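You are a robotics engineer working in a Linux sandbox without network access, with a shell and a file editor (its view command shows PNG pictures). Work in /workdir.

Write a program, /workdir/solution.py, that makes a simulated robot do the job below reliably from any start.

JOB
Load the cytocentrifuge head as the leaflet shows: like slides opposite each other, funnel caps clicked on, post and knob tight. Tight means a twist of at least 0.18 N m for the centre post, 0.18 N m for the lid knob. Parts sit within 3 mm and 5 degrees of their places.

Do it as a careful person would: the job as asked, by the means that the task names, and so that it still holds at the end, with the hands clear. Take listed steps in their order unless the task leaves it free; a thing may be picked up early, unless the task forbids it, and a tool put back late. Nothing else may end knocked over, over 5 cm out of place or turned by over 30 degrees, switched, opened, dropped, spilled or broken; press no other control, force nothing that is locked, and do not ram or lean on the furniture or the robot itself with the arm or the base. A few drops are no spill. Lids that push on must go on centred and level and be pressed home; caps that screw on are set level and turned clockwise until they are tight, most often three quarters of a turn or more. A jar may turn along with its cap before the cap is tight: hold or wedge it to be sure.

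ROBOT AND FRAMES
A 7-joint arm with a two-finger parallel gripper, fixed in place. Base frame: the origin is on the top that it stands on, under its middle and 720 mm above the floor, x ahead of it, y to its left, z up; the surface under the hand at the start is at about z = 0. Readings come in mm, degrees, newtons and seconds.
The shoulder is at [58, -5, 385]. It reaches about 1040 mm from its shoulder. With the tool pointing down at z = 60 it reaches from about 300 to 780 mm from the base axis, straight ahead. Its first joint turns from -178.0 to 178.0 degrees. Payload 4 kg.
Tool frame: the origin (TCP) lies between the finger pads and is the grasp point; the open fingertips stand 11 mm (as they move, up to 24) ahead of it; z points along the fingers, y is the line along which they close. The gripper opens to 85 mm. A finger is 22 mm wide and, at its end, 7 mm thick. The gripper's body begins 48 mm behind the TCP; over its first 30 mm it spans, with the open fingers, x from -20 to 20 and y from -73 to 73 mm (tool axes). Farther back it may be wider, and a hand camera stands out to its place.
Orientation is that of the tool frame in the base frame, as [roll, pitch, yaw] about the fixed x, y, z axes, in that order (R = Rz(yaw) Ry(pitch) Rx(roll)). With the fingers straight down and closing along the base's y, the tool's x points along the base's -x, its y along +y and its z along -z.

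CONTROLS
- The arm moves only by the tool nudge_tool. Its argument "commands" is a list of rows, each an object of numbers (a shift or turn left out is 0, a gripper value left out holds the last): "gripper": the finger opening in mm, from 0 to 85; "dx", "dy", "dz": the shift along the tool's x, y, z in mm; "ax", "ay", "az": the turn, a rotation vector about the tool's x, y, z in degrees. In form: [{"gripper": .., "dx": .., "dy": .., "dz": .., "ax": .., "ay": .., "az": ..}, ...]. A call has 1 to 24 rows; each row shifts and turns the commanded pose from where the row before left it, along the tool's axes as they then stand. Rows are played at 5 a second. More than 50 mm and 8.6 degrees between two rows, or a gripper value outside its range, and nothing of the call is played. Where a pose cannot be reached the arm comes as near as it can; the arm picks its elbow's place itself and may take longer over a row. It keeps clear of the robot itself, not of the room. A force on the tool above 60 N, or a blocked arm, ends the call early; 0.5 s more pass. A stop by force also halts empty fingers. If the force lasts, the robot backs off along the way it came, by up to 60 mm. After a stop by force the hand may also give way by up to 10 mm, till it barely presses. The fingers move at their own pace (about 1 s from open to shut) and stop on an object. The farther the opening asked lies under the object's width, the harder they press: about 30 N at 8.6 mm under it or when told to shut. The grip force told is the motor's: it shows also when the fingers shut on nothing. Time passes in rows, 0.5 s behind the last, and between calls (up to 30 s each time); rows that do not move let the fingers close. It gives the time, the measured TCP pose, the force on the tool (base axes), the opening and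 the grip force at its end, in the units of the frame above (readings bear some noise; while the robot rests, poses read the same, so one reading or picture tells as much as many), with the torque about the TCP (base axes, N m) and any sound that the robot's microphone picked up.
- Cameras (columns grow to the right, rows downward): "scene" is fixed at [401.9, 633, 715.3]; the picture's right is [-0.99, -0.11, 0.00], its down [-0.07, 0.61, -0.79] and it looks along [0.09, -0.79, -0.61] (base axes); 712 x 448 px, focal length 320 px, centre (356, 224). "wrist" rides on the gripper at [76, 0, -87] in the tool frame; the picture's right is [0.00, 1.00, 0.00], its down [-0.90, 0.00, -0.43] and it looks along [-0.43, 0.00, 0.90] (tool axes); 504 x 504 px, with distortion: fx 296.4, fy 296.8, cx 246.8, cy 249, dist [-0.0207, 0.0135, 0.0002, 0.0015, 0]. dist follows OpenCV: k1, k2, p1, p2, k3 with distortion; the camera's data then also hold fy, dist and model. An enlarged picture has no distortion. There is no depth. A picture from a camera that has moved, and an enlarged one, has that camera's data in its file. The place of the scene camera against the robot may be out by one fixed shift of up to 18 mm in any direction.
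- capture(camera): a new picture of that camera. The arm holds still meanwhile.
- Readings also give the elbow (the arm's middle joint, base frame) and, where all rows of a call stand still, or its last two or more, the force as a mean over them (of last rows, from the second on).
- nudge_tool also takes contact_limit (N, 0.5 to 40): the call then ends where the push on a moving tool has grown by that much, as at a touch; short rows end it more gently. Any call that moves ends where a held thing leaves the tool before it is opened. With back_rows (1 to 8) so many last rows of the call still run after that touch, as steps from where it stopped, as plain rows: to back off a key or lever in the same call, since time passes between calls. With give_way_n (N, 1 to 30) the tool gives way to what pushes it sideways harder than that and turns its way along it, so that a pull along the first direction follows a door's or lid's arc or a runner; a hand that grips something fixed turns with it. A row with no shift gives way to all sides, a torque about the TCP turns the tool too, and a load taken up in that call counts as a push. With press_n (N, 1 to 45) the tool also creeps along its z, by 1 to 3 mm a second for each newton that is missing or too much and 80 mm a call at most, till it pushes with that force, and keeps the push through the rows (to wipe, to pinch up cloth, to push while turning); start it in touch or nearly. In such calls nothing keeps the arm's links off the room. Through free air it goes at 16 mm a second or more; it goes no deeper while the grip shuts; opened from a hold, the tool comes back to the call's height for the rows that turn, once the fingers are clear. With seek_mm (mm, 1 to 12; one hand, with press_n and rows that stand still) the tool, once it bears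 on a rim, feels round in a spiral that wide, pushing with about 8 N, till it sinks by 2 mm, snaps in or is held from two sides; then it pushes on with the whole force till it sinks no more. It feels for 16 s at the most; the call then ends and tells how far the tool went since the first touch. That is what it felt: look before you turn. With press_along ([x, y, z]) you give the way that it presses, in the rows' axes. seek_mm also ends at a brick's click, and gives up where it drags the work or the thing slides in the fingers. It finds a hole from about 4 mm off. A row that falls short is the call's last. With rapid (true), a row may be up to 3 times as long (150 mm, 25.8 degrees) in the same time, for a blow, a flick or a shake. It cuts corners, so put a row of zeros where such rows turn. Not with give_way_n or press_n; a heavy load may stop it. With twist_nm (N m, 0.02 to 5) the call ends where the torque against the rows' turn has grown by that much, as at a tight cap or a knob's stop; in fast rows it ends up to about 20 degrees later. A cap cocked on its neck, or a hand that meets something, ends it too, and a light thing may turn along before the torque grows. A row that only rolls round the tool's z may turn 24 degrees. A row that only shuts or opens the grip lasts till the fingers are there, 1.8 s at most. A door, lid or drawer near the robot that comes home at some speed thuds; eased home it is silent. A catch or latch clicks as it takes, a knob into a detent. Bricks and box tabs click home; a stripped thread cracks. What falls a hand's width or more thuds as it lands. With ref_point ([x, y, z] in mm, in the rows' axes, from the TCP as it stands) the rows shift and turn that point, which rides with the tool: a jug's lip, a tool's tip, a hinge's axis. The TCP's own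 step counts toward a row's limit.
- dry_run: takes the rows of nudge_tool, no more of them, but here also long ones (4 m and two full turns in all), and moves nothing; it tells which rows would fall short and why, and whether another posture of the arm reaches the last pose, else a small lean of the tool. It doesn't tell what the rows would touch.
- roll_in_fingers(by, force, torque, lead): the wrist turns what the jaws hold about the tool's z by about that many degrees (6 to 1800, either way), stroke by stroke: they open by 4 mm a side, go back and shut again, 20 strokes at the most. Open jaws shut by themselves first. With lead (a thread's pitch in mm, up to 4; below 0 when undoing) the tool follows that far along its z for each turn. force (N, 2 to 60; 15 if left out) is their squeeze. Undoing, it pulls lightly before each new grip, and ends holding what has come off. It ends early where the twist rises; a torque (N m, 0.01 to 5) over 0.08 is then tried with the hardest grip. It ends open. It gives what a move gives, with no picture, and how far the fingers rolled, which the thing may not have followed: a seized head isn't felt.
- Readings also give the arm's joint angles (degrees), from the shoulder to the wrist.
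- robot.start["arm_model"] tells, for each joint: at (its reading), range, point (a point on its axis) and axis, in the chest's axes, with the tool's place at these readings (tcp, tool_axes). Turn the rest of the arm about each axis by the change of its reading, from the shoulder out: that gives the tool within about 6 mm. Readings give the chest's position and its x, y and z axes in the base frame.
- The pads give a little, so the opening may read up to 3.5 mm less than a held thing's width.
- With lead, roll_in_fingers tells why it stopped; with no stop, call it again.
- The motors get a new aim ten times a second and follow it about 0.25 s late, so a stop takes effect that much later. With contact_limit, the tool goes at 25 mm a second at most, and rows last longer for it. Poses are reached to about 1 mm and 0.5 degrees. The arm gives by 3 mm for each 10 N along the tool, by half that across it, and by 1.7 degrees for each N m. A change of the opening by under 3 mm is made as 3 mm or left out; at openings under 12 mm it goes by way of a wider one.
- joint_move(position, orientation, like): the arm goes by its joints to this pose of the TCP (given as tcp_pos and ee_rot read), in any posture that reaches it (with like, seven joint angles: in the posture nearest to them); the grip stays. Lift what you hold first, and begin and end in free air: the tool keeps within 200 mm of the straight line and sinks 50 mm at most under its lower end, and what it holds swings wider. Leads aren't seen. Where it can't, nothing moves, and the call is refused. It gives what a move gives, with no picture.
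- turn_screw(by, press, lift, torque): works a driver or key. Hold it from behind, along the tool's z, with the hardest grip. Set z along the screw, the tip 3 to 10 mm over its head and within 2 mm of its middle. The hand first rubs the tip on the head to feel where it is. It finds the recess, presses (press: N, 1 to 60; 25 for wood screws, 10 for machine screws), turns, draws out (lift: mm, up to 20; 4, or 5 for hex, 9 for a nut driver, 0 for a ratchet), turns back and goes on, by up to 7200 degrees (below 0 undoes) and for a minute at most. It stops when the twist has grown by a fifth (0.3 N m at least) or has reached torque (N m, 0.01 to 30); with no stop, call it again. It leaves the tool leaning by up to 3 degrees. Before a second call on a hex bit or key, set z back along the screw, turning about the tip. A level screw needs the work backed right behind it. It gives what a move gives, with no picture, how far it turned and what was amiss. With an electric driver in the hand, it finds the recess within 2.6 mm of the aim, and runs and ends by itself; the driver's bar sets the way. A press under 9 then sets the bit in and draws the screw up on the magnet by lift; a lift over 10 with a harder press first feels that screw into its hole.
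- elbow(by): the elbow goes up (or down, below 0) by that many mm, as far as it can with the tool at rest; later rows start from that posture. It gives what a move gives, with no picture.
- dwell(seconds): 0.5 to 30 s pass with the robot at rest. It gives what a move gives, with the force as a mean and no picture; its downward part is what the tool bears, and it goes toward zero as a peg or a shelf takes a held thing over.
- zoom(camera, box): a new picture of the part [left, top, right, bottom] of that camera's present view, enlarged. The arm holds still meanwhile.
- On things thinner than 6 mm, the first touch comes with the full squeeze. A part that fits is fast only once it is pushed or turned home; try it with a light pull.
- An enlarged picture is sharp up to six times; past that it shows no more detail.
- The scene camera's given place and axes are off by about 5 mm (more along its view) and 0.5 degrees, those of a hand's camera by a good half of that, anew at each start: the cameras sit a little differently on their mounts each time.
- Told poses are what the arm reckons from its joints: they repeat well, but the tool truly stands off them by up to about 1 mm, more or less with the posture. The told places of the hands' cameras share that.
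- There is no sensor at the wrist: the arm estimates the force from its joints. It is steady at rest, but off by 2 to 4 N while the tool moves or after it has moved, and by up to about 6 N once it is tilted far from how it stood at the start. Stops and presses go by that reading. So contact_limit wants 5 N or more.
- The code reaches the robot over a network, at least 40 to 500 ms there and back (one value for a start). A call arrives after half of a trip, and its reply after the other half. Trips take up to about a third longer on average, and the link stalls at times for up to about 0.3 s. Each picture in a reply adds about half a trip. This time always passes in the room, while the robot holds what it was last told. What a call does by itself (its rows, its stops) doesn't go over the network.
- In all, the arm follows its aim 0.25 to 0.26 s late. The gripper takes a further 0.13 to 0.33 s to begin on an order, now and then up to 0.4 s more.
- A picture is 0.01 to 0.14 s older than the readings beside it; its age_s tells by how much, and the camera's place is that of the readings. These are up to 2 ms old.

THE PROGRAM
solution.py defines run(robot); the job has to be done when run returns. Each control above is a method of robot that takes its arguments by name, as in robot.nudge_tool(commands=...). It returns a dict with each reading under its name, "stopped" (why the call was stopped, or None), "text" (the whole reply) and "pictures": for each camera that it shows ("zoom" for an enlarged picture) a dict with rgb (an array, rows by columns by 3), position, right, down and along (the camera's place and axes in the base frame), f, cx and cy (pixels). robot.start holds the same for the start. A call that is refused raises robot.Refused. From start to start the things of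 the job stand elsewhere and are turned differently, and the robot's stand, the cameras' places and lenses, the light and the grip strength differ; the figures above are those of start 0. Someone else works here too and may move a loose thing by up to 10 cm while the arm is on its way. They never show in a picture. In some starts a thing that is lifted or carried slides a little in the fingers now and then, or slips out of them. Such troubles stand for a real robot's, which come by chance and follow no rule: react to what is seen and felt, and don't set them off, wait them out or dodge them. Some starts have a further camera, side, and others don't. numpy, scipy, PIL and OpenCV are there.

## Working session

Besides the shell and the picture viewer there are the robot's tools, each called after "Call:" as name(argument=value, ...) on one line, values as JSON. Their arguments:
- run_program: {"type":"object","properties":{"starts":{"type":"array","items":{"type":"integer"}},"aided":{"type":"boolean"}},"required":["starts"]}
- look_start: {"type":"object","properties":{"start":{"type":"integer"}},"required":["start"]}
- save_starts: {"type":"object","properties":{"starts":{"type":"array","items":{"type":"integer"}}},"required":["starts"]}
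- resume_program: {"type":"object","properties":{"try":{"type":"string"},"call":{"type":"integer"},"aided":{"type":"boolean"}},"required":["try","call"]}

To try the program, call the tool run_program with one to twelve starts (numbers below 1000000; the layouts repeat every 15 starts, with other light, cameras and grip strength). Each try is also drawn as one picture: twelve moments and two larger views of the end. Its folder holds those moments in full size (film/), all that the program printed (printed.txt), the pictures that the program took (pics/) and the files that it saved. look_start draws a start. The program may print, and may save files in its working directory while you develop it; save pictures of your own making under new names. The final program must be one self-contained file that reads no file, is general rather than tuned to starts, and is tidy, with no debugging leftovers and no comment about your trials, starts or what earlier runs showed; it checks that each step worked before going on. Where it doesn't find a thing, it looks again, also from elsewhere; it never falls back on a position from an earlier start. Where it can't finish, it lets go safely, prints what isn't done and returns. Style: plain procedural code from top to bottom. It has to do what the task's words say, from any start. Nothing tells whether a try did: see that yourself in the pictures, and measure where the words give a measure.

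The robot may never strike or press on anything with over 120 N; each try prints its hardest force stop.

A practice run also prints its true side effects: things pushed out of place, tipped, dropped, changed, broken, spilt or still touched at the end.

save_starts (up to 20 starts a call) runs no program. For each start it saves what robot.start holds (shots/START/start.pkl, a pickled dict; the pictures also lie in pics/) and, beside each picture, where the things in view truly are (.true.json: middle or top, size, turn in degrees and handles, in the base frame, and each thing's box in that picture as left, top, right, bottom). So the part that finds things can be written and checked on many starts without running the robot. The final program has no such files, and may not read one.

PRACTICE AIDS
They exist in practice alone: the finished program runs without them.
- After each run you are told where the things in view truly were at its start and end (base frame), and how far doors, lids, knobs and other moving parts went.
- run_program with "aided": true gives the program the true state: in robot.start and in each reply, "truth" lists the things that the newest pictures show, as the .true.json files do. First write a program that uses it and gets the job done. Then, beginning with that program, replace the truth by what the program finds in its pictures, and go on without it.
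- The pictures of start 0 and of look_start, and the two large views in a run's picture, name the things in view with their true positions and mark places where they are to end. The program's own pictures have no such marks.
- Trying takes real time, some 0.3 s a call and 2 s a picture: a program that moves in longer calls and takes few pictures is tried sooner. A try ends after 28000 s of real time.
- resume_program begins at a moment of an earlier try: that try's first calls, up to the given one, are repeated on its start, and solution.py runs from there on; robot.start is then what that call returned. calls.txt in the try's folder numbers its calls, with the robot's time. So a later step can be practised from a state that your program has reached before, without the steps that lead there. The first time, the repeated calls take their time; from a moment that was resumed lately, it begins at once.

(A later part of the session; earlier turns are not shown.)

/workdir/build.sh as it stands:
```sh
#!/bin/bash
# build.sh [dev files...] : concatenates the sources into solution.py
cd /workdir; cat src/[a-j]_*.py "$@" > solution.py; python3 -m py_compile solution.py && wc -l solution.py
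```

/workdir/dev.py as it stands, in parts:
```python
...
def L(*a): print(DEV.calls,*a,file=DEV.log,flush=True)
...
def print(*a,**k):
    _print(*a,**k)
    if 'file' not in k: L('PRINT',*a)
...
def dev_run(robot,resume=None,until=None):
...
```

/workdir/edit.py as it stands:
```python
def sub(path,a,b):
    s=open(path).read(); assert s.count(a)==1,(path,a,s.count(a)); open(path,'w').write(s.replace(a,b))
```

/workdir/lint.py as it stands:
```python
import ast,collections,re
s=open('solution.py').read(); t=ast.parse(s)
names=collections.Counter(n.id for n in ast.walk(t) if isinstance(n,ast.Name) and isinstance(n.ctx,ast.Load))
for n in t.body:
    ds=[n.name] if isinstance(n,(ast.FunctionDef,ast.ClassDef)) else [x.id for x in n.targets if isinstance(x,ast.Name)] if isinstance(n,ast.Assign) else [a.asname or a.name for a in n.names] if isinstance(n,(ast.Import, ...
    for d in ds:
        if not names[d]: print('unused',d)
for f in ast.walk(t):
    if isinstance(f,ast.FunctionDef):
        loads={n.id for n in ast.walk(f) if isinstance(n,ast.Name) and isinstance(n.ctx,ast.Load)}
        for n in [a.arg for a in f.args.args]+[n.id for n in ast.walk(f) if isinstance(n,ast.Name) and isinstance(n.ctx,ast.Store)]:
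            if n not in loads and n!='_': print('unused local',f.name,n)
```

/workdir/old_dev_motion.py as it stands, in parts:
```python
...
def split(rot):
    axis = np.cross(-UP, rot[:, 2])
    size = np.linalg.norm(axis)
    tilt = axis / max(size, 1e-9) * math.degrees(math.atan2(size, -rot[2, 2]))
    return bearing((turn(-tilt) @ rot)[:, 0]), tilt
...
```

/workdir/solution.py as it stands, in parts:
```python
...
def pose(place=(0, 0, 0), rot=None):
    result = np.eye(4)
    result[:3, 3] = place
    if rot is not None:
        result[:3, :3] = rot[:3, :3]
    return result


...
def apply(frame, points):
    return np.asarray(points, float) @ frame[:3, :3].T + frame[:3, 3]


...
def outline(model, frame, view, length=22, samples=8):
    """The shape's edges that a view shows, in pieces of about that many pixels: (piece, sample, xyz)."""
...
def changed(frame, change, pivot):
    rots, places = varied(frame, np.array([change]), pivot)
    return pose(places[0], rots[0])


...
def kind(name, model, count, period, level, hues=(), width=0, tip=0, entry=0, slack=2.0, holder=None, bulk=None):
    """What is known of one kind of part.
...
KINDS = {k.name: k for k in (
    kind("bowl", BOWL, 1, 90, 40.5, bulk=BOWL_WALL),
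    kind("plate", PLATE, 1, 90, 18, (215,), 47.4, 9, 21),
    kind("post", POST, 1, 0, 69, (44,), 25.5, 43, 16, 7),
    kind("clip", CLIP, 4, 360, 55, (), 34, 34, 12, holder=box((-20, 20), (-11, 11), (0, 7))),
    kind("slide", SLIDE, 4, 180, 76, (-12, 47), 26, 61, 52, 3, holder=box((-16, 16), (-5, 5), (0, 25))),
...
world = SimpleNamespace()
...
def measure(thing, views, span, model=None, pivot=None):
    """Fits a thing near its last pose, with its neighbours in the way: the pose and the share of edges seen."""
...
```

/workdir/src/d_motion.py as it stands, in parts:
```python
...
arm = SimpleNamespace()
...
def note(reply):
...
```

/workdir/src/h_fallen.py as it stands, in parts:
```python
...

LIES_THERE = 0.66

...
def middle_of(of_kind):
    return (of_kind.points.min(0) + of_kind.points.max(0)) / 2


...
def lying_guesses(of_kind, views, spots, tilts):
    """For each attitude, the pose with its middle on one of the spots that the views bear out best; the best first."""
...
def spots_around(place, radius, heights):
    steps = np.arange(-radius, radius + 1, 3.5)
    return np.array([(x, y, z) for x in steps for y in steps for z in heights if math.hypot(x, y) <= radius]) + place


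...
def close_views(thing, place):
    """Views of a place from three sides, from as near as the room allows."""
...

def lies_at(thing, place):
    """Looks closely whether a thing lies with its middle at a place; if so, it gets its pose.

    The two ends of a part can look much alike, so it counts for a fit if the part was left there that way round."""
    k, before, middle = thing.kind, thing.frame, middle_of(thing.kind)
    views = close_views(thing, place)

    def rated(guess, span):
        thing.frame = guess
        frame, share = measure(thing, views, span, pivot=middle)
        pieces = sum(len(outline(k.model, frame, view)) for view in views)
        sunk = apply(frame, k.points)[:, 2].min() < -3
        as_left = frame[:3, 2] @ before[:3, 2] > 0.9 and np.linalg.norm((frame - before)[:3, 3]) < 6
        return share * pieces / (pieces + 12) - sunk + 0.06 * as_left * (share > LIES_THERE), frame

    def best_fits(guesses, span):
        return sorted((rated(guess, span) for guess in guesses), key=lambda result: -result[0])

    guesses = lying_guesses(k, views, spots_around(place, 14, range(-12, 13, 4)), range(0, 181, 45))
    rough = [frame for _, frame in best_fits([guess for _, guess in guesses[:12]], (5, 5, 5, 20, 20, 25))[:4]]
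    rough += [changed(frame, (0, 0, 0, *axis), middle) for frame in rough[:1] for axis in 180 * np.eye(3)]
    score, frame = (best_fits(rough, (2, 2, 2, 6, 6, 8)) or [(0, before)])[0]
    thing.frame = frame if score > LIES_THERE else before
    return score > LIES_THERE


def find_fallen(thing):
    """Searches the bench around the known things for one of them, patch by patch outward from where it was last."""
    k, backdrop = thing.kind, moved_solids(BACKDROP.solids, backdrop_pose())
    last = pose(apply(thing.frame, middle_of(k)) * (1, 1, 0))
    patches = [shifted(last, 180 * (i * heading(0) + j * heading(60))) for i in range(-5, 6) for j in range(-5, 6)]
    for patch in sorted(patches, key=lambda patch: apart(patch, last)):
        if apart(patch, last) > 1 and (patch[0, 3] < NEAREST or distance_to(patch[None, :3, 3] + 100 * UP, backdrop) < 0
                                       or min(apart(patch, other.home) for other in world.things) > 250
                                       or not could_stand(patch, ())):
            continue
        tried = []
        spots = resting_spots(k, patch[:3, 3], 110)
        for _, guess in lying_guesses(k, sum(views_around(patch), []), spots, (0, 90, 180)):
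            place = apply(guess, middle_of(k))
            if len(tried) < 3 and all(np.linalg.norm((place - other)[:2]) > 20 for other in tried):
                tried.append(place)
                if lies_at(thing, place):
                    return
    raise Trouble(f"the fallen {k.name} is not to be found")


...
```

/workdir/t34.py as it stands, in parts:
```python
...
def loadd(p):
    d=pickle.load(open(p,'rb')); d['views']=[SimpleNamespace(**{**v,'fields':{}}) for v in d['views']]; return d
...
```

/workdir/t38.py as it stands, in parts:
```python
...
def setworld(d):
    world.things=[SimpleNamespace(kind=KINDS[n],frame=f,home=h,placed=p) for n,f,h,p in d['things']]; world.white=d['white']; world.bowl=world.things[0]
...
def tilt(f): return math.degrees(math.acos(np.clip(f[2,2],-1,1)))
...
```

```bash
cd /workdir && python3 - <<'EOF'
from edit import sub
h='src/h_fallen.py'
s=open(h).read()
a=s.index('def lies_at('); b=s.index('def find_fallen(')
s=s[:a]+'''def lying_fit(thing, guess, views, span):
    """Fits a thing near a guess: the pose and the share of edges seen, which is none if it lies sunk in the bench."""
    before, thing.frame = thing.frame, guess
    frame, share = measure(thing, views, span, pivot=middle_of(thing.kind))
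    thing.frame = before
    return frame, share * (apply(frame, thing.kind.points)[:, 2].min() > -3)


def lying_rating(thing, frame, views):
    """How well some views, which may disagree by a millimetre, bear out a pose.

    The two ends of a part can look much alike, so it counts for a pose if the part was left that way."""
    pieces = np.array([len(outline(thing.kind.model, frame, view)) for view in views])
    shares = [lying_fit(thing, frame, [view], (1, 1, 1, 0, 0, 0))[1] for view in views]
    as_left = frame[:3, 2] @ thing.frame[:3, 2] > 0.9 and np.linalg.norm((frame - thing.frame)[:3, 3]) < 6
    return shares @ pieces / (pieces.sum() + 12) + 0.06 * as_left


def lies_at(thing, place):
    """Looks closely whether a thing lies with its middle at a place; if so, it gets its pose."""
    k, views = thing.kind, close_views(thing, place)
    guesses = lying_guesses(k, views, spots_around(place, 14, range(-12, 13, 4)), range(0, 181, 45))
    fits = [lying_fit(thing, guess, views, (5, 5, 5, 20, 20, 25)) for _, guess in guesses[:12]]
    rough = [frame for frame, _ in sorted(fits, key=lambda result: -result[1])[:4]]
    rough += [changed(frame, (0, 0, 0, *axis), middle_of(k)) for frame in rough[:1] for axis in 180 * np.eye(3)]
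    fits = [lying_fit(thing, frame, views, (2, 2, 2, 6, 6, 8)) for frame in rough]
    rated = [(lying_rating(thing, frame, views), frame) for frame, share in fits if share > 0.4]
    rating, thing.frame = max(rated + [(LIES_THERE, thing.frame)], key=lambda result: result[0])
    return rating > LIES_THERE


'''+s[b:]
s=s.replace('LIES_THERE = 0.66','LIES_THERE = 0.61')
open(h,'w').write(s)
EOF
./build.sh; python3 lint.py; cat > t56.py <<'EOF'
from t38 import *
import solution
def ds(k,f): return '%s tilt%.0f up%s'%(apply(f,middle_of(k)).round(),tilt(f),f[2,:3].round(2))
for p in sys.argv[1:]:
    r,n=p.split(':'); d=loadd(f'runs/{r}/f{int(n):03d}.pkl'); setworld(d); k=KINDS[d['name']]
    for t in world.things: t.fallen=False
    t=SimpleNamespace(kind=k,frame=np.eye(4),home=d['home'],placed=False,fallen=True,shunned=[]); world.things.append(t)
    solution.close_views=lambda *a: d['views']
    t0=time.time(); ok=lies_at(t,d['place']); print(p,ok,ds(k,t.frame),'%.0fs'%(time.time()-t0),flush=True)
    if ok:
        for fn in (righting_step,freeing_step):
            t0=time.time(); st=fn(t)
            if st:
                f,q,g=st; print('   ',fn.__name__,'w',q.width,'flaw %.0f'%q.flaw,'lean %.0f/%.0f'%(180-tilt(f@q.tool),180-tilt(g@q.tool)),'->',ds(k,g),'%.0fs'%(time.time()-t0),flush=True); break
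            print('   ',fn.__name__,None)
EOF
python3 t56.py 038_start74:157 038_start75:71 038_start75:116 033_start4:42
```

```text
1825 solution.py
unused run
038_start74:157 True [178. 112.  21.] tilt68 up[-0.13 -0.92  0.37] 3s
    righting_step w 34 flaw -1 lean 41/30 -> [315.  93.  18.] tilt0 up[0. 0. 1.] 2s
038_start75:71 True [425. 203.  18.] tilt103 up[ 0.   -0.97 -0.22] 12s
    righting_step w 34 flaw -18 lean 13/0 -> [311.  76.  15.] tilt90 up[ 0. -1.  0.] 16s
038_start75:116 False [ 0.  0. 29.] tilt0 up[0. 0. 1.] 12s
033_start4:42 False [ 0.  0. 29.] tilt0 up[0. 0. 1.] 10s
```

```bash
cd /workdir && ls runs/032_start1 | grep -v "^f[0-9]" | tr '\n' ' '; echo; for s in 1 10 51; do cut -c1-200 runs/032_start$s/printed.txt | grep -i slide; done; grep -l "slipped" runs/*/printed.txt | while read p; do echo $p $(grep slipped $p | awk '{print $2}' | tr '\n' ' '); done; cat exp6.py | head -40
```

```text
calls.txt drop00.pkl drop01.pkl drop02.pkl drop03.pkl drop04.pkl drop05.pkl drop06.pkl drop07.pkl drop08.pkl drop09.pkl drop10.pkl drop11.pkl drop12.pkl film.png log.txt printed.txt solution.py state_found.pkl survey.pkl 
runs/015_start6/printed.txt clip
runs/016_start2/printed.txt funnel
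runs/028_start46/printed.txt funnel
runs/028_start52/printed.txt clip
runs/028_start55/printed.txt knob
runs/028_start57/printed.txt knob
runs/033_start2/printed.txt plate
runs/034_start61/printed.txt funnel funnel
runs/034_start62/printed.txt post clip
runs/038_start74/printed.txt knob
runs/038_start75/printed.txt clip

# ======== experiment: drop parts in mid-carry and take pictures of them
def dump(path,views,**more):
    pickle.dump(dict(views=[dict(vars(v),image=v.image.astype(np.uint8),fields={}) for v in views],**more),open(path,'wb'))
def drop_on_way(goal,rng):
    rows=rows_through(route(goal,False),row_length())
    i=int(rng.integers(3,len(rows)-2)); rows[i]['gripper']=float(arm.opening+16)
    thing,arm.part=arm.part,None
    rows=rows[:i+5]
    play(rows); arm.aim,arm.aim_known=arm.tool,False
    thing.frame=arm.tool@arm.hold
    set_fingers(85)
    return thing
def run(robot):
  robot=Spy(robot)
  try:
    begin(robot); find_things(); fit_plate()
    rng=np.random.default_rng(int(abs(robot.start['tcp_pos'][0])*10))
    with_post=rng.random()<2 and robot.start['tcp_pos'][1]<0
    if with_post: fit_post()
    n=0; earlier=[]
    for name in ('post','clip','funnel','cap','knob','clip','funnel','cap','clip','funnel','cap','clip','funnel','cap'):
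        loose=things_of(name,False)
        if not loose: continue
        t=loose[0]
        try:
            g=next(grasps(t),None)
            if g is None: continue
            inspect(t,g); take(t,g)
            drop_on_way(leaned_into_reach(tool_for(upright(world.bowl.frame[:3,3]+rng.uniform(-40,40,3)*(1,1,0),yaw_of(t.frame)),CLEAR_HEIGHT)),rng)
        except Trouble as e:
            print(e); world.things=[o for o in world.things if o is not t]; continue
        world.things=[o for o in world.things if o is not t]
        views=[v[0] for v in views_around(t.frame)]
        tr=DEV.truth; tr=tr['things'] if isinstance(tr,dict) else tr
        mine=[x for x in tr if name in x['name'].split()[-1] and all(np.hypot(*(np.array(x['centre'][:2])-q))>16 for q in [o.frame[:2,3] for o in world.things if o.kind.name==name]+[q for m,q in earlier if m==name])]
        mine=sorted(mine,key=lambda x:np.hypot(*(np.array(x['centre'][:2])-t.frame[:2,3])))[:1]
        if mine:
            c=np.array(mine[0]['centre']); earlier.append((name,c[:2]))
            for side in (0,-100,100):
```

```bash
cd /workdir && cat > exp10.py <<'EOF'

# ======== experiment: the whole job, letting go of some parts in mid-carry
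DROP=SimpleNamespace(rng=None,left=None,count=0)
CHANCE=dict(clip=0.35,funnel=0.35,knob=0.6,post=0.3,cap=0.06,plate=0.2,lid=0.25,slide=0)
_play,_take2=play,take
def take(thing,grasp):
    DROP.left=None
    if not thing.placed and not getattr(thing,'dropped',0) and DROP.rng.random()<CHANCE[thing.kind.name]:
        DROP.left=int(DROP.rng.integers(9,30)); thing.dropped=1
    return _take2(thing,grasp)
def play(rows,**o):
    if arm.part is not None and DROP.left is not None and not o:
        if DROP.left<len(rows):
            i,DROP.left=DROP.left,None
            rows=[dict(r) for r in rows[:i+2]]; rows[i]['gripper']=float(arm.opening+16)
            L('DROP',arm.part.kind.name,i)
            note(arm.robot.nudge_tool(commands=rows[:24])); arm.aim,arm.aim_known=arm.tool,False
            if i>=24: note(arm.robot.nudge_tool(commands=[{'gripper':float(arm.opening+16)}]))
            return _play([{'gripper':0.0},{'dz':0.0}]) or 'dropped'
        DROP.left-=len(rows)
    return _play(rows,**o)
def run(robot):
    DROP.rng=np.random.default_rng(int(np.array(robot.start['pictures']['wrist']['rgb']).sum()))
    dev_run(robot)
EOF
./build.sh dev.py exp10.py
```

```text
1956 solution.py
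```

Call:
run_program(starts=[60,63,64,66,67,71,73,79], aided=true)

```text
start 60: the program ran to its end; ended at 2567 s after 733 calls; force stops 0; side effects: none; picture: runs/039_start60/film.png
truly, at the start (base frame, mm): rotor bowl middle [550.0, -19.0, 26.0], turned 136.0 degrees; carrier plate middle [312.0, 75.0, 16.0], turned 135.0 degrees; slide clip middle [489.0, 166.0, 33.0], turned 135.0 degrees; cell slide middle [445.0, 123.0, 42.0], turned 135.0 degrees; sample funnel middle [899.0, -206.0, 37.0], turned 139.0 degrees; slide clip middle [440.0, 216.0, 33.0], turned 135.0 degrees; cell slide middle [347.0, 222.0, 42.0], turned 135.0 degrees; sample funnel middle [846.0, -160.0, 37.0], turned 139.0 degrees; slide clip middle [391.0, 266.0, 33.0], turned 135.0 degrees; cell slide middle [396.0, 172.0, 42.0], turned 135.0 degrees; sample funnel middle [793.0, -114.0, 37.0], turned 139.0 degrees; slide clip middle [342.0, 316.0, 33.0], turned 135.0 degrees; cell slide middle [298.0, 272.0, 42.0], turned 135.0 degrees; sample funnel middle [740.0, -68.0, 37.0], turned 139.0 degrees; rotor lid middle [729.0, -302.0, 52.0], turned 139.0 degrees; funnel cap middle [677.0, -125.0, 10.0], turned 139.0 degrees
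truly, at the end (base frame, mm): rotor bowl middle [550.0, -19.0, 26.0], turned 136.0 degrees; carrier plate middle [550.0, -19.0, 24.0], turned 137.0 degrees; slide clip middle [500.0, 29.0, 47.0], turned 47.0 degrees; sample funnel middle [899.0, -206.0, 37.0], turned 139.0 degrees; slide clip middle [440.0, 216.0, 33.0], turned 135.0 degrees; sample funnel middle [846.0, -160.0, 37.0], turned 139.0 degrees; slide clip middle [391.0, 266.0, 33.0], turned 135.0 degrees; sample funnel middle [793.0, -114.0, 37.0], turned 139.0 degrees; slide clip middle [342.0, 316.0, 33.0], turned 135.0 degrees; cell slide middle [298.0, 272.0, 42.0], turned 135.0 degrees; sample funnel middle [740.0, -68.0, 37.0], turned 139.0 degrees; rotor lid middle [729.0, -302.0, 52.0], turned 139.0 degrees; funnel cap middle [677.0, -125.0, 10.0], turned 139.0 degrees; funnel cap middle [640.0, -168.0, 10.0], turned 139.0 degrees; funnel cap middle [603.0, -211.0, 10.0], turned 139.0 degrees; funnel cap middle [565.0, -254.0, 10.0], turned 139.0 degrees
the post has slipped out of the fingers
it found no way there; nothing moved
the clip has slipped out of the fingers
the fallen clip is not to be found
not done: clips, slides, funnels, caps, lid, knob
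real 2712 s

start 63: the program ran to its end; ended at 1747 s after 459 calls; force stops 0; side effects: none; picture: runs/039_start63/film.png
truly, at the start (base frame, mm): rotor bowl middle [581.0, 14.0, 26.0], turned 136.0 degrees; carrier plate middle [353.0, 131.0, 16.0], turned 131.0 degrees; slide clip middle [535.0, 212.0, 33.0], turned 131.0 degrees; cell slide middle [488.0, 171.0, 42.0], turned 131.0 degrees; sample funnel middle [937.0, -159.0, 37.0], turned 137.0 degrees; slide clip middle [489.0, 264.0, 33.0], turned 131.0 degrees; cell slide middle [396.0, 276.0, 42.0], turned 131.0 degrees; sample funnel middle [886.0, -112.0, 37.0], turned 137.0 degrees; slide clip middle [442.0, 317.0, 33.0], turned 131.0 degrees; cell slide middle [442.0, 223.0, 42.0], turned 131.0 degrees; sample funnel middle [834.0, -65.0, 37.0], turned 137.0 degrees; slide clip middle [396.0, 369.0, 33.0], turned 131.0 degrees; cell slide middle [349.0, 328.0, 42.0], turned 131.0 degrees; sample funnel middle [783.0, -17.0, 37.0], turned 137.0 degrees; rotor lid middle [765.0, -251.0, 52.0], turned 137.0 degrees; funnel cap middle [718.0, -73.0, 10.0], turned 137.0 degrees
truly, at the end (base frame, mm): rotor bowl middle [581.0, 14.0, 26.0], turned 136.0 degrees; carrier plate middle [581.0, 13.0, 24.0], turned 135.0 degrees; slide clip middle [352.0, 134.0, 33.0], turned -148.0 degrees; cell slide middle [488.0, 171.0, 42.0], turned 131.0 degrees; sample funnel middle [937.0, -159.0, 37.0], turned 137.0 degrees; slide clip middle [361.0, 119.0, 33.0], turned -150.0 degrees; cell slide middle [394.0, 274.0, 42.0], turned 131.0 degrees; sample funnel middle [886.0, -112.0, 37.0], turned 137.0 degrees; slide clip middle [442.0, 317.0, 33.0], turned 131.0 degrees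; cell slide middle [441.0, 222.0, 42.0], turned 131.0 degrees; sample funnel middle [834.0, -65.0, 37.0], turned 137.0 degrees; slide clip middle [348.0, 361.0, 17.0], turned 88.0 degrees; cell slide middle [348.0, 327.0, 42.0], turned 131.0 degrees; sample funnel middle [783.0, -17.0, 37.0], turned 137.0 degrees; rotor lid middle [765.0, -251.0, 52.0], turned 137.0 degrees; funnel cap middle [718.0, -73.0, 10.0], turned 137.0 degrees
the post has slipped out of the fingers
it found no way there; nothing moved
the clip has slipped out of the fingers
it found no way there; nothing moved
the clip has slipped out of the fingers
it found no way there; nothing moved
the clip has slipped out of the fingers
the clip has slipped out of the fingers
Traceback (most recent call last):
  File "solution.py", line 1930, in dev_run
    try: _run(robot); _print('real %.0f s'%(time.time()-DEV.t0))
         ~~~~^^^^^^^
  File "solution.py", line 1816, in run
    step()
    ~~~~^^
  File "solution.py", line 1917, in g
    def g(): f(); snap(n)
             ~^^
  File "solution.py", line 1777, in fit_clips
    fill("clip", [(head_anchor(), seat) for seat in POCKETS])
    ~~~~^^^^^^^^^^^^^^^^^^^^^^^^^^^^^^^^^^^^^^^^^^^^^^^^^^^^^
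  File "solution.py", line 1764, in fill
    filled = install(name, places)[1]
             ~~~~~~~^^^^^^^^^^^^^^
  File "solution.py", line 1687, in install
    stand_up(thing)
    ~~~~~~~~^^^^^^^
  File "solution.py", line 1625, in stand_up
    regrasp(thing, frame, pinch, goal)
    ~~~~~~~^^^^^^^^^^^^^^^^^^^^^^^^^^^
  File "solution.py", line 1903, in regrasp
    L('REGRASP',thing.kind.name,'w',pinch.width,'op',pinch.opening,'flaw %.0f lean %.0f/%.0f ->'%(pinch.flaw,lean(frame),lean(goal)),desc(thing.kind,goal)); return _regrasp(thing,frame,pinch,goal)
                                                                                                             ~~~~^^^^^^^
  File "solution.py", line 1902, in <lambda>
    lean=lambda f: math.degrees(math.acos(-(f@pinch.tool)[2,2]))
                                ~~~~~~~~~^^^^^^^^^^^^^^^^^^^^^^
ValueError: math domain error

start 64: the program ran to its end; ended at 597 s after 200 calls; force stops 0; side effects: none; picture: runs/039_start64/film.png
truly, at the start (base frame, mm): rotor bowl middle [450.0, -27.0, 26.0], turned 40.0 degrees; carrier plate middle [580.0, 177.0, 16.0], turned 45.0 degrees; slide clip middle [672.0, 0.0, 33.0], turned 45.0 degrees; cell slide middle [628.0, 44.0, 42.0], turned 45.0 degrees; sample funnel middle [288.0, -411.0, 37.0], turned 44.0 degrees; slide clip middle [721.0, 49.0, 33.0], turned 45.0 degrees; cell slide middle [727.0, 143.0, 42.0], turned 45.0 degrees; sample funnel middle [338.0, -362.0, 37.0], turned 44.0 degrees; slide clip middle [771.0, 99.0, 33.0], turned 45.0 degrees; cell slide middle [677.0, 93.0, 42.0], turned 45.0 degrees; sample funnel middle [388.0, -313.0, 37.0], turned 44.0 degrees; slide clip middle [820.0, 148.0, 33.0], turned 45.0 degrees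; cell slide middle [776.0, 192.0, 42.0], turned 45.0 degrees; sample funnel middle [438.0, -264.0, 37.0], turned 44.0 degrees; rotor lid middle [205.0, -234.0, 52.0], turned 44.0 degrees; funnel cap middle [386.0, -197.0, 10.0], turned 44.0 degrees
truly, at the end (base frame, mm): rotor bowl middle [450.0, -27.0, 26.0], turned 40.0 degrees; carrier plate middle [450.0, -27.0, 24.0], turned 40.0 degrees; slide clip middle [556.0, -102.0, 17.0], turned -63.0 degrees; cell slide middle [628.0, 44.0, 42.0], turned 45.0 degrees; sample funnel middle [288.0, -411.0, 37.0], turned 44.0 degrees; slide clip middle [405.0, 27.0, 47.0], turned 39.0 degrees; sample funnel middle [338.0, -362.0, 37.0], turned 44.0 degrees; slide clip middle [397.0, -72.0, 47.0], turned 130.0 degrees; sample funnel middle [388.0, -313.0, 37.0], turned 44.0 degrees; cell slide middle [776.0, 192.0, 42.0], turned 45.0 degrees; sample funnel middle [438.0, -264.0, 37.0], turned 44.0 degrees; rotor lid middle [205.0, -234.0, 52.0], turned 44.0 degrees; funnel cap middle [386.0, -197.0, 10.0], turned 44.0 degrees; funnel cap middle [346.0, -156.0, 10.0], turned 44.0 degrees; funnel cap middle [306.0, -116.0, 10.0], turned 44.0 degrees; funnel cap middle [266.0, -75.0, 10.0], turned 44.0 degrees
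the clip has slipped out of the fingers
the clip has slipped out of the fingers
Traceback (most recent call last):
  File "solution.py", line 1930, in dev_run
    try: _run(robot); _print('real %.0f s'%(time.time()-DEV.t0))
         ~~~~^^^^^^^
  File "solution.py", line 1816, in run
    step()
    ~~~~^^
  File "solution.py", line 1917, in g
    def g(): f(); snap(n)
             ~^^
  File "solution.py", line 1777, in fit_clips
    fill("clip", [(head_anchor(), seat) for seat in POCKETS])
    ~~~~^^^^^^^^^^^^^^^^^^^^^^^^^^^^^^^^^^^^^^^^^^^^^^^^^^^^^
  File "solution.py", line 1764, in fill
    filled = install(name, places)[1]
             ~~~~~~~^^^^^^^^^^^^^^
  File "solution.py", line 1687, in install
    stand_up(thing)
    ~~~~~~~~^^^^^^^
  File "solution.py", line 1625, in stand_up
    regrasp(thing, frame, pinch, goal)
    ~~~~~~~^^^^^^^^^^^^^^^^^^^^^^^^^^^
  File "solution.py", line 1903, in regrasp
    L('REGRASP',thing.kind.name,'w',pinch.width,'op',pinch.opening,'flaw %.0f lean %.0f/%.0f ->'%(pinch.flaw,lean(frame),lean(goal)),desc(thing.kind,goal)); return _regrasp(thing,frame,pinch,goal)
                                                                                                             ~~~~^^^^^^^
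  File "solution.py", line 1902, in <lambda>
    lean=lambda f: math.degrees(math.acos(-(f@pinch.tool)[2,2]))
                                ~~~~~~~~~^^^^^^^^^^^^^^^^^^^^^^
ValueError: math domain error

start 66: the program ran to its end; ended at 741 s after 207 calls; force stops 0; side effects: none; picture: runs/039_start66/film.png
truly, at the start (base frame, mm): rotor bowl middle [501.0, -57.0, 26.0], turned 135.0 degrees; carrier plate middle [282.0, 56.0, 16.0], turned 133.0 degrees; slide clip middle [462.0, 142.0, 33.0], turned 133.0 degrees; cell slide middle [416.0, 99.0, 42.0], turned 133.0 degrees; sample funnel middle [879.0, -302.0, 37.0], turned 128.0 degrees; slide clip middle [414.0, 193.0, 33.0], turned 133.0 degrees; cell slide middle [321.0, 202.0, 42.0], turned 133.0 degrees; sample funnel middle [836.0, -247.0, 37.0], turned 128.0 degrees; slide clip middle [366.0, 244.0, 33.0], turned 133.0 degrees; cell slide middle [369.0, 151.0, 42.0], turned 133.0 degrees; sample funnel middle [792.0, -192.0, 37.0], turned 128.0 degrees; slide clip middle [319.0, 295.0, 33.0], turned 133.0 degrees; cell slide middle [273.0, 253.0, 42.0], turned 133.0 degrees; sample funnel middle [749.0, -137.0, 37.0], turned 128.0 degrees; rotor lid middle [694.0, -365.0, 52.0], turned 128.0 degrees; funnel cap middle [676.0, -182.0, 10.0], turned 128.0 degrees
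truly, at the end (base frame, mm): rotor bowl middle [461.0, -93.0, 26.0], turned 135.0 degrees; carrier plate middle [461.0, -93.0, 24.0], turned 135.0 degrees; slide clip middle [411.0, -44.0, 47.0], turned 46.0 degrees; cell slide middle [417.0, 99.0, 42.0], turned 133.0 degrees; sample funnel middle [879.0, -302.0, 37.0], turned 128.0 degrees; slide clip middle [414.0, 193.0, 33.0], turned 133.0 degrees; cell slide middle [321.0, 202.0, 42.0], turned 133.0 degrees; sample funnel middle [836.0, -247.0, 37.0], turned 128.0 degrees; slide clip middle [366.0, 244.0, 33.0], turned 133.0 degrees; cell slide middle [369.0, 151.0, 42.0], turned 133.0 degrees; sample funnel middle [792.0, -192.0, 37.0], turned 128.0 degrees; slide clip middle [319.0, 295.0, 33.0], turned 133.0 degrees; cell slide middle [273.0, 253.0, 42.0], turned 133.0 degrees; sample funnel middle [749.0, -137.0, 37.0], turned 128.0 degrees; rotor lid middle [694.0, -365.0, 52.0], turned 128.0 degrees; funnel cap middle [676.0, -182.0, 10.0], turned 128.0 degrees
the clip has slipped out of the fingers
the fallen clip cannot be stood up
not done: clips, slides, funnels, caps, lid, knob
real 931 s

start 67: the program ran to its end; ended at 786 s after 269 calls; force stops 0; side effects: none; picture: runs/039_start67/film.png
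truly, at the start (base frame, mm): rotor bowl middle [559.0, -78.0, 26.0], turned 135.0 degrees; carrier plate middle [357.0, 61.0, 16.0], turned 131.0 degrees; slide clip middle [540.0, 140.0, 33.0], turned 131.0 degrees; cell slide middle [493.0, 99.0, 42.0], turned 131.0 degrees; sample funnel middle [929.0, -252.0, 37.0], turned 138.0 degrees; slide clip middle [494.0, 193.0, 33.0], turned 131.0 degrees; cell slide middle [402.0, 205.0, 42.0], turned 131.0 degrees; sample funnel middle [878.0, -205.0, 37.0], turned 138.0 degrees; slide clip middle [449.0, 246.0, 33.0], turned 131.0 degrees; cell slide middle [448.0, 152.0, 42.0], turned 131.0 degrees; sample funnel middle [826.0, -158.0, 37.0], turned 138.0 degrees; slide clip middle [403.0, 299.0, 33.0], turned 131.0 degrees; cell slide middle [356.0, 258.0, 42.0], turned 131.0 degrees; sample funnel middle [774.0, -110.0, 37.0], turned 138.0 degrees; rotor lid middle [757.0, -344.0, 52.0], turned 138.0 degrees; funnel cap middle [710.0, -166.0, 10.0], turned 138.0 degrees
truly, at the end (base frame, mm): rotor bowl middle [559.0, -78.0, 26.0], turned 135.0 degrees; carrier plate middle [559.0, -78.0, 24.0], turned 135.0 degrees; slide clip middle [510.0, -28.0, 47.0], turned 45.0 degrees; cell slide middle [493.0, 100.0, 42.0], turned 131.0 degrees; sample funnel middle [929.0, -252.0, 37.0], turned 138.0 degrees; slide clip middle [358.0, 62.0, 33.0], turned 90.0 degrees; cell slide middle [402.0, 205.0, 42.0], turned 131.0 degrees; sample funnel middle [878.0, -205.0, 37.0], turned 138.0 degrees; slide clip middle [510.0, -127.0, 47.0], turned 136.0 degrees; cell slide middle [448.0, 152.0, 42.0], turned 131.0 degrees; sample funnel middle [826.0, -158.0, 37.0], turned 138.0 degrees; slide clip middle [396.0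, 44.0, 21.0], turned 151.0 degrees; cell slide middle [356.0, 258.0, 42.0], turned 131.0 degrees; sample funnel middle [774.0, -110.0, 37.0], turned 138.0 degrees; rotor lid middle [757.0, -344.0, 52.0], turned 138.0 degrees; funnel cap middle [710.0, -166.0, 10.0], turned 138.0 degrees
the clip has slipped out of the fingers
the clip has slipped out of the fingers
Traceback (most recent call last):
  File "solution.py", line 1930, in dev_run
    try: _run(robot); _print('real %.0f s'%(time.time()-DEV.t0))
         ~~~~^^^^^^^
  File "solution.py", line 1816, in run
    step()
    ~~~~^^
  File "solution.py", line 1917, in g
    def g(): f(); snap(n)
             ~^^
  File "solution.py", line 1777, in fit_clips
    fill("clip", [(head_anchor(), seat) for seat in POCKETS])
    ~~~~^^^^^^^^^^^^^^^^^^^^^^^^^^^^^^^^^^^^^^^^^^^^^^^^^^^^^
  File "solution.py", line 1764, in fill
    filled = install(name, places)[1]
             ~~~~~~~^^^^^^^^^^^^^^
  File "solution.py", line 1687, in install
    stand_up(thing)
    ~~~~~~~~^^^^^^^
  File "solution.py", line 1625, in stand_up
    regrasp(thing, frame, pinch, goal)
    ~~~~~~~^^^^^^^^^^^^^^^^^^^^^^^^^^^
  File "solution.py", line 1903, in regrasp
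    L('REGRASP',thing.kind.name,'w',pinch.width,'op',pinch.opening,'flaw %.0f lean %.0f/%.0f ->'%(pinch.flaw,lean(frame),lean(goal)),desc(thing.kind,goal)); return _regrasp(thing,frame,pinch,goal)
                                                                                                             ~~~~^^^^^^^
  File "solution.py", line 1902, in <lambda>
    lean=lambda f: math.degrees(math.acos(-(f@pinch.tool)[2,2]))
                                ~~~~~~~~~^^^^^^^^^^^^^^^^^^^^^^
ValueError: math domain error

start 71: the program ran to its end; ended at 1195 s after 363 calls; force stops 0; side effects: none; picture: runs/039_start71/film.png
truly, at the start (base frame, mm): rotor bowl middle [559.0, -7.0, 26.0], turned 135.0 degrees; carrier plate middle [361.0, 118.0, 16.0], turned 138.0 degrees; slide clip middle [533.0, 219.0, 33.0], turned 138.0 degrees; cell slide middle [492.0, 173.0, 42.0], turned 138.0 degrees; sample funnel middle [958.0, -182.0, 37.0], turned 142.0 degrees; slide clip middle [481.0, 266.0, 33.0], turned 138.0 degrees; cell slide middle [387.0, 267.0, 42.0], turned 138.0 degrees; sample funnel middle [902.0, -140.0, 37.0], turned 142.0 degrees; slide clip middle [429.0, 313.0, 33.0], turned 138.0 degrees; cell slide middle [439.0, 220.0, 42.0], turned 138.0 degrees; sample funnel middle [847.0, -97.0, 37.0], turned 142.0 degrees; slide clip middle [377.0, 360.0, 33.0], turned 138.0 degrees; cell slide middle [335.0, 313.0, 42.0], turned 138.0 degrees; sample funnel middle [791.0, -54.0, 37.0], turned 142.0 degrees; rotor lid middle [794.0, -289.0, 52.0], turned 142.0 degrees; funnel cap middle [732.0, -115.0, 10.0], turned 142.0 degrees
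truly, at the end (base frame, mm): rotor bowl middle [559.0, -7.0, 26.0], turned 135.0 degrees; carrier plate middle [420.0, -55.0, 38.0], turned 143.0 degrees; slide clip middle [533.0, 219.0, 33.0], turned 138.0 degrees; cell slide middle [492.0, 173.0, 42.0], turned 138.0 degrees; sample funnel middle [958.0, -182.0, 37.0], turned 142.0 degrees; slide clip middle [481.0, 266.0, 33.0], turned 138.0 degrees; cell slide middle [387.0, 267.0, 42.0], turned 138.0 degrees; sample funnel middle [902.0, -140.0, 37.0], turned 142.0 degrees; slide clip middle [429.0, 313.0, 33.0], turned 138.0 degrees; cell slide middle [439.0, 220.0, 42.0], turned 138.0 degrees; sample funnel middle [847.0, -97.0, 37.0], turned 142.0 degrees; slide clip middle [377.0, 360.0, 33.0], turned 138.0 degrees; cell slide middle [335.0, 313.0, 42.0], turned 138.0 degrees; sample funnel middle [791.0, -54.0, 37.0], turned 142.0 degrees; rotor lid middle [794.0, -289.0, 52.0], turned 142.0 degrees; funnel cap middle [732.0, -115.0, 10.0], turned 142.0 degrees
the plate has slipped out of the fingers
the fallen plate is not to be found
not done: plate, post, clips, slides, funnels, caps, lid, knob
real 1415 s

start 73: the program ran to its end; ended at 1256 s after 346 calls; force stops 0; side effects: none; picture: runs/039_start73/film.png
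truly, at the start (base frame, mm): rotor bowl middle [528.0, -30.0, 26.0], turned 138.0 degrees; carrier plate middle [303.0, 83.0, 16.0], turned 134.0 degrees; slide clip middle [482.0, 171.0, 33.0], turned 134.0 degrees; cell slide middle [437.0, 128.0, 42.0], turned 134.0 degrees; sample funnel middle [904.0, -245.0, 37.0], turned 131.0 degrees; slide clip middle [433.0, 222.0, 33.0], turned 134.0 degrees; cell slide middle [340.0, 230.0, 42.0], turned 134.0 degrees; sample funnel middle [859.0, -192.0, 37.0], turned 131.0 degrees; slide clip middle [385.0, 272.0, 33.0], turned 134.0 degrees; cell slide middle [388.0, 179.0, 42.0], turned 134.0 degrees; sample funnel middle [813.0, -139.0, 37.0], turned 131.0 degrees; slide clip middle [336.0, 323.0, 33.0], turned 134.0 degrees; cell slide middle [292.0, 280.0, 42.0], turned 134.0 degrees; sample funnel middle [768.0, -86.0, 37.0], turned 131.0 degrees; rotor lid middle [722.0, -315.0, 52.0], turned 131.0 degrees; funnel cap middle [697.0, -133.0, 10.0], turned 131.0 degrees
truly, at the end (base frame, mm): rotor bowl middle [528.0, -30.0, 26.0], turned 138.0 degrees; carrier plate middle [529.0, -30.0, 24.0], turned 138.0 degrees; slide clip middle [477.0, 17.0, 47.0], turned 48.0 degrees; cell slide middle [437.0, 128.0, 42.0], turned 134.0 degrees; sample funnel middle [904.0, -245.0, 37.0], turned 131.0 degrees; slide clip middle [334.0, 90.0, 12.0], turned -78.0 degrees; cell slide middle [340.0, 230.0, 42.0], turned 134.0 degrees; sample funnel middle [859.0, -192.0, 37.0], turned 131.0 degrees; slide clip middle [381.0, 94.0, 12.0], turned -169.0 degrees; cell slide middle [389.0, 179.0, 42.0], turned 134.0 degrees; sample funnel middle [813.0, -139.0, 37.0], turned 131.0 degrees; slide clip middle [337.0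, 323.0, 33.0], turned 134.0 degrees; cell slide middle [292.0, 280.0, 42.0], turned 134.0 degrees; sample funnel middle [768.0, -86.0, 37.0], turned 131.0 degrees; rotor lid middle [722.0, -315.0, 52.0], turned 131.0 degrees; funnel cap middle [697.0, -133.0, 10.0], turned 131.0 degrees
the clip has slipped out of the fingers
the clip has slipped out of the fingers
the fingers met something on their way to the clip
the fingers met something on their way to the clip
the fingers met something on their way to the clip
the fingers met something on their way to the clip
the fingers met something on their way to the clip
the fingers met something on their way to the clip
the fingers met something on their way to the clip
the fingers met something on their way to the clip
the fingers met something on their way to the clip
the fingers met something on their way to the clip
the fallen clip cannot be stood up
not done: clips, slides, funnels, caps, lid, knob
real 1456 s

start 79: the program ran to its end; ended at 1405 s after 616 calls; force stops 0; side effects: none; picture: runs/039_start79/film.png
truly, at the start (base frame, mm): rotor bowl middle [450.0, -27.0, 26.0], turned 40.0 degrees; carrier plate middle [580.0, 177.0, 16.0], turned 45.0 degrees; slide clip middle [672.0, 0.0, 33.0], turned 45.0 degrees; cell slide middle [628.0, 44.0, 42.0], turned 45.0 degrees; sample funnel middle [288.0, -411.0, 37.0], turned 44.0 degrees; slide clip middle [721.0, 49.0, 33.0], turned 45.0 degrees; cell slide middle [727.0, 143.0, 42.0], turned 45.0 degrees; sample funnel middle [338.0, -362.0, 37.0], turned 44.0 degrees; slide clip middle [771.0, 99.0, 33.0], turned 45.0 degrees; cell slide middle [677.0, 93.0, 42.0], turned 45.0 degrees; sample funnel middle [388.0, -313.0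, 37.0], turned 44.0 degrees; slide clip middle [820.0, 148.0, 33.0], turned 45.0 degrees; cell slide middle [776.0, 192.0, 42.0], turned 45.0 degrees; sample funnel middle [438.0, -264.0, 37.0], turned 44.0 degrees; rotor lid middle [205.0, -234.0, 52.0], turned 44.0 degrees; funnel cap middle [386.0, -197.0, 10.0], turned 44.0 degrees
truly, at the end (base frame, mm): rotor bowl middle [450.0, -27.0, 26.0], turned 40.0 degrees; carrier plate middle [450.0, -26.0, 24.0], turned 40.0 degrees; slide clip middle [504.0, 18.0, 47.0], turned -50.0 degrees; cell slide middle [403.0, 32.0, 62.0], turned 40.0 degrees; sample funnel middle [485.0, -68.0, 57.0], turned -140.0 degrees; slide clip middle [495.0, -80.0, 47.0], turned -140.0 degrees; cell slide middle [393.0, -74.0, 62.0], turned 130.0 degrees; sample funnel middle [409.0, -62.0, 57.0], turned 130.0 degrees; slide clip middle [405.0, 28.0, 47.0], turned 40.0 degrees; cell slide middle [499.0, -83.0, 62.0], turned -140.0 degrees; slide clip middle [396.0, -72.0, 47.0], turned 130.0 degrees; cell slide middle [507.0, 20.0, 62.0], turned -50.0 degrees; sample funnel middle [492.0, 8.0, 57.0], turned -50.0 degrees; rotor lid middle [450.0, -27.0, 80.0], turned 100.0 degrees; funnel cap middle [413.0, -58.0, 87.0], turned 114.0 degrees; funnel cap middle [419.0, 12.0, 87.0], turned 15.0 degrees
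the post has slipped out of the fingers
the funnel has slipped out of the fingers
the cap has slipped out of the fingers
the knob has slipped out of the fingers
the fallen knob cannot be stood up
not done: knob
real 1625 s
```

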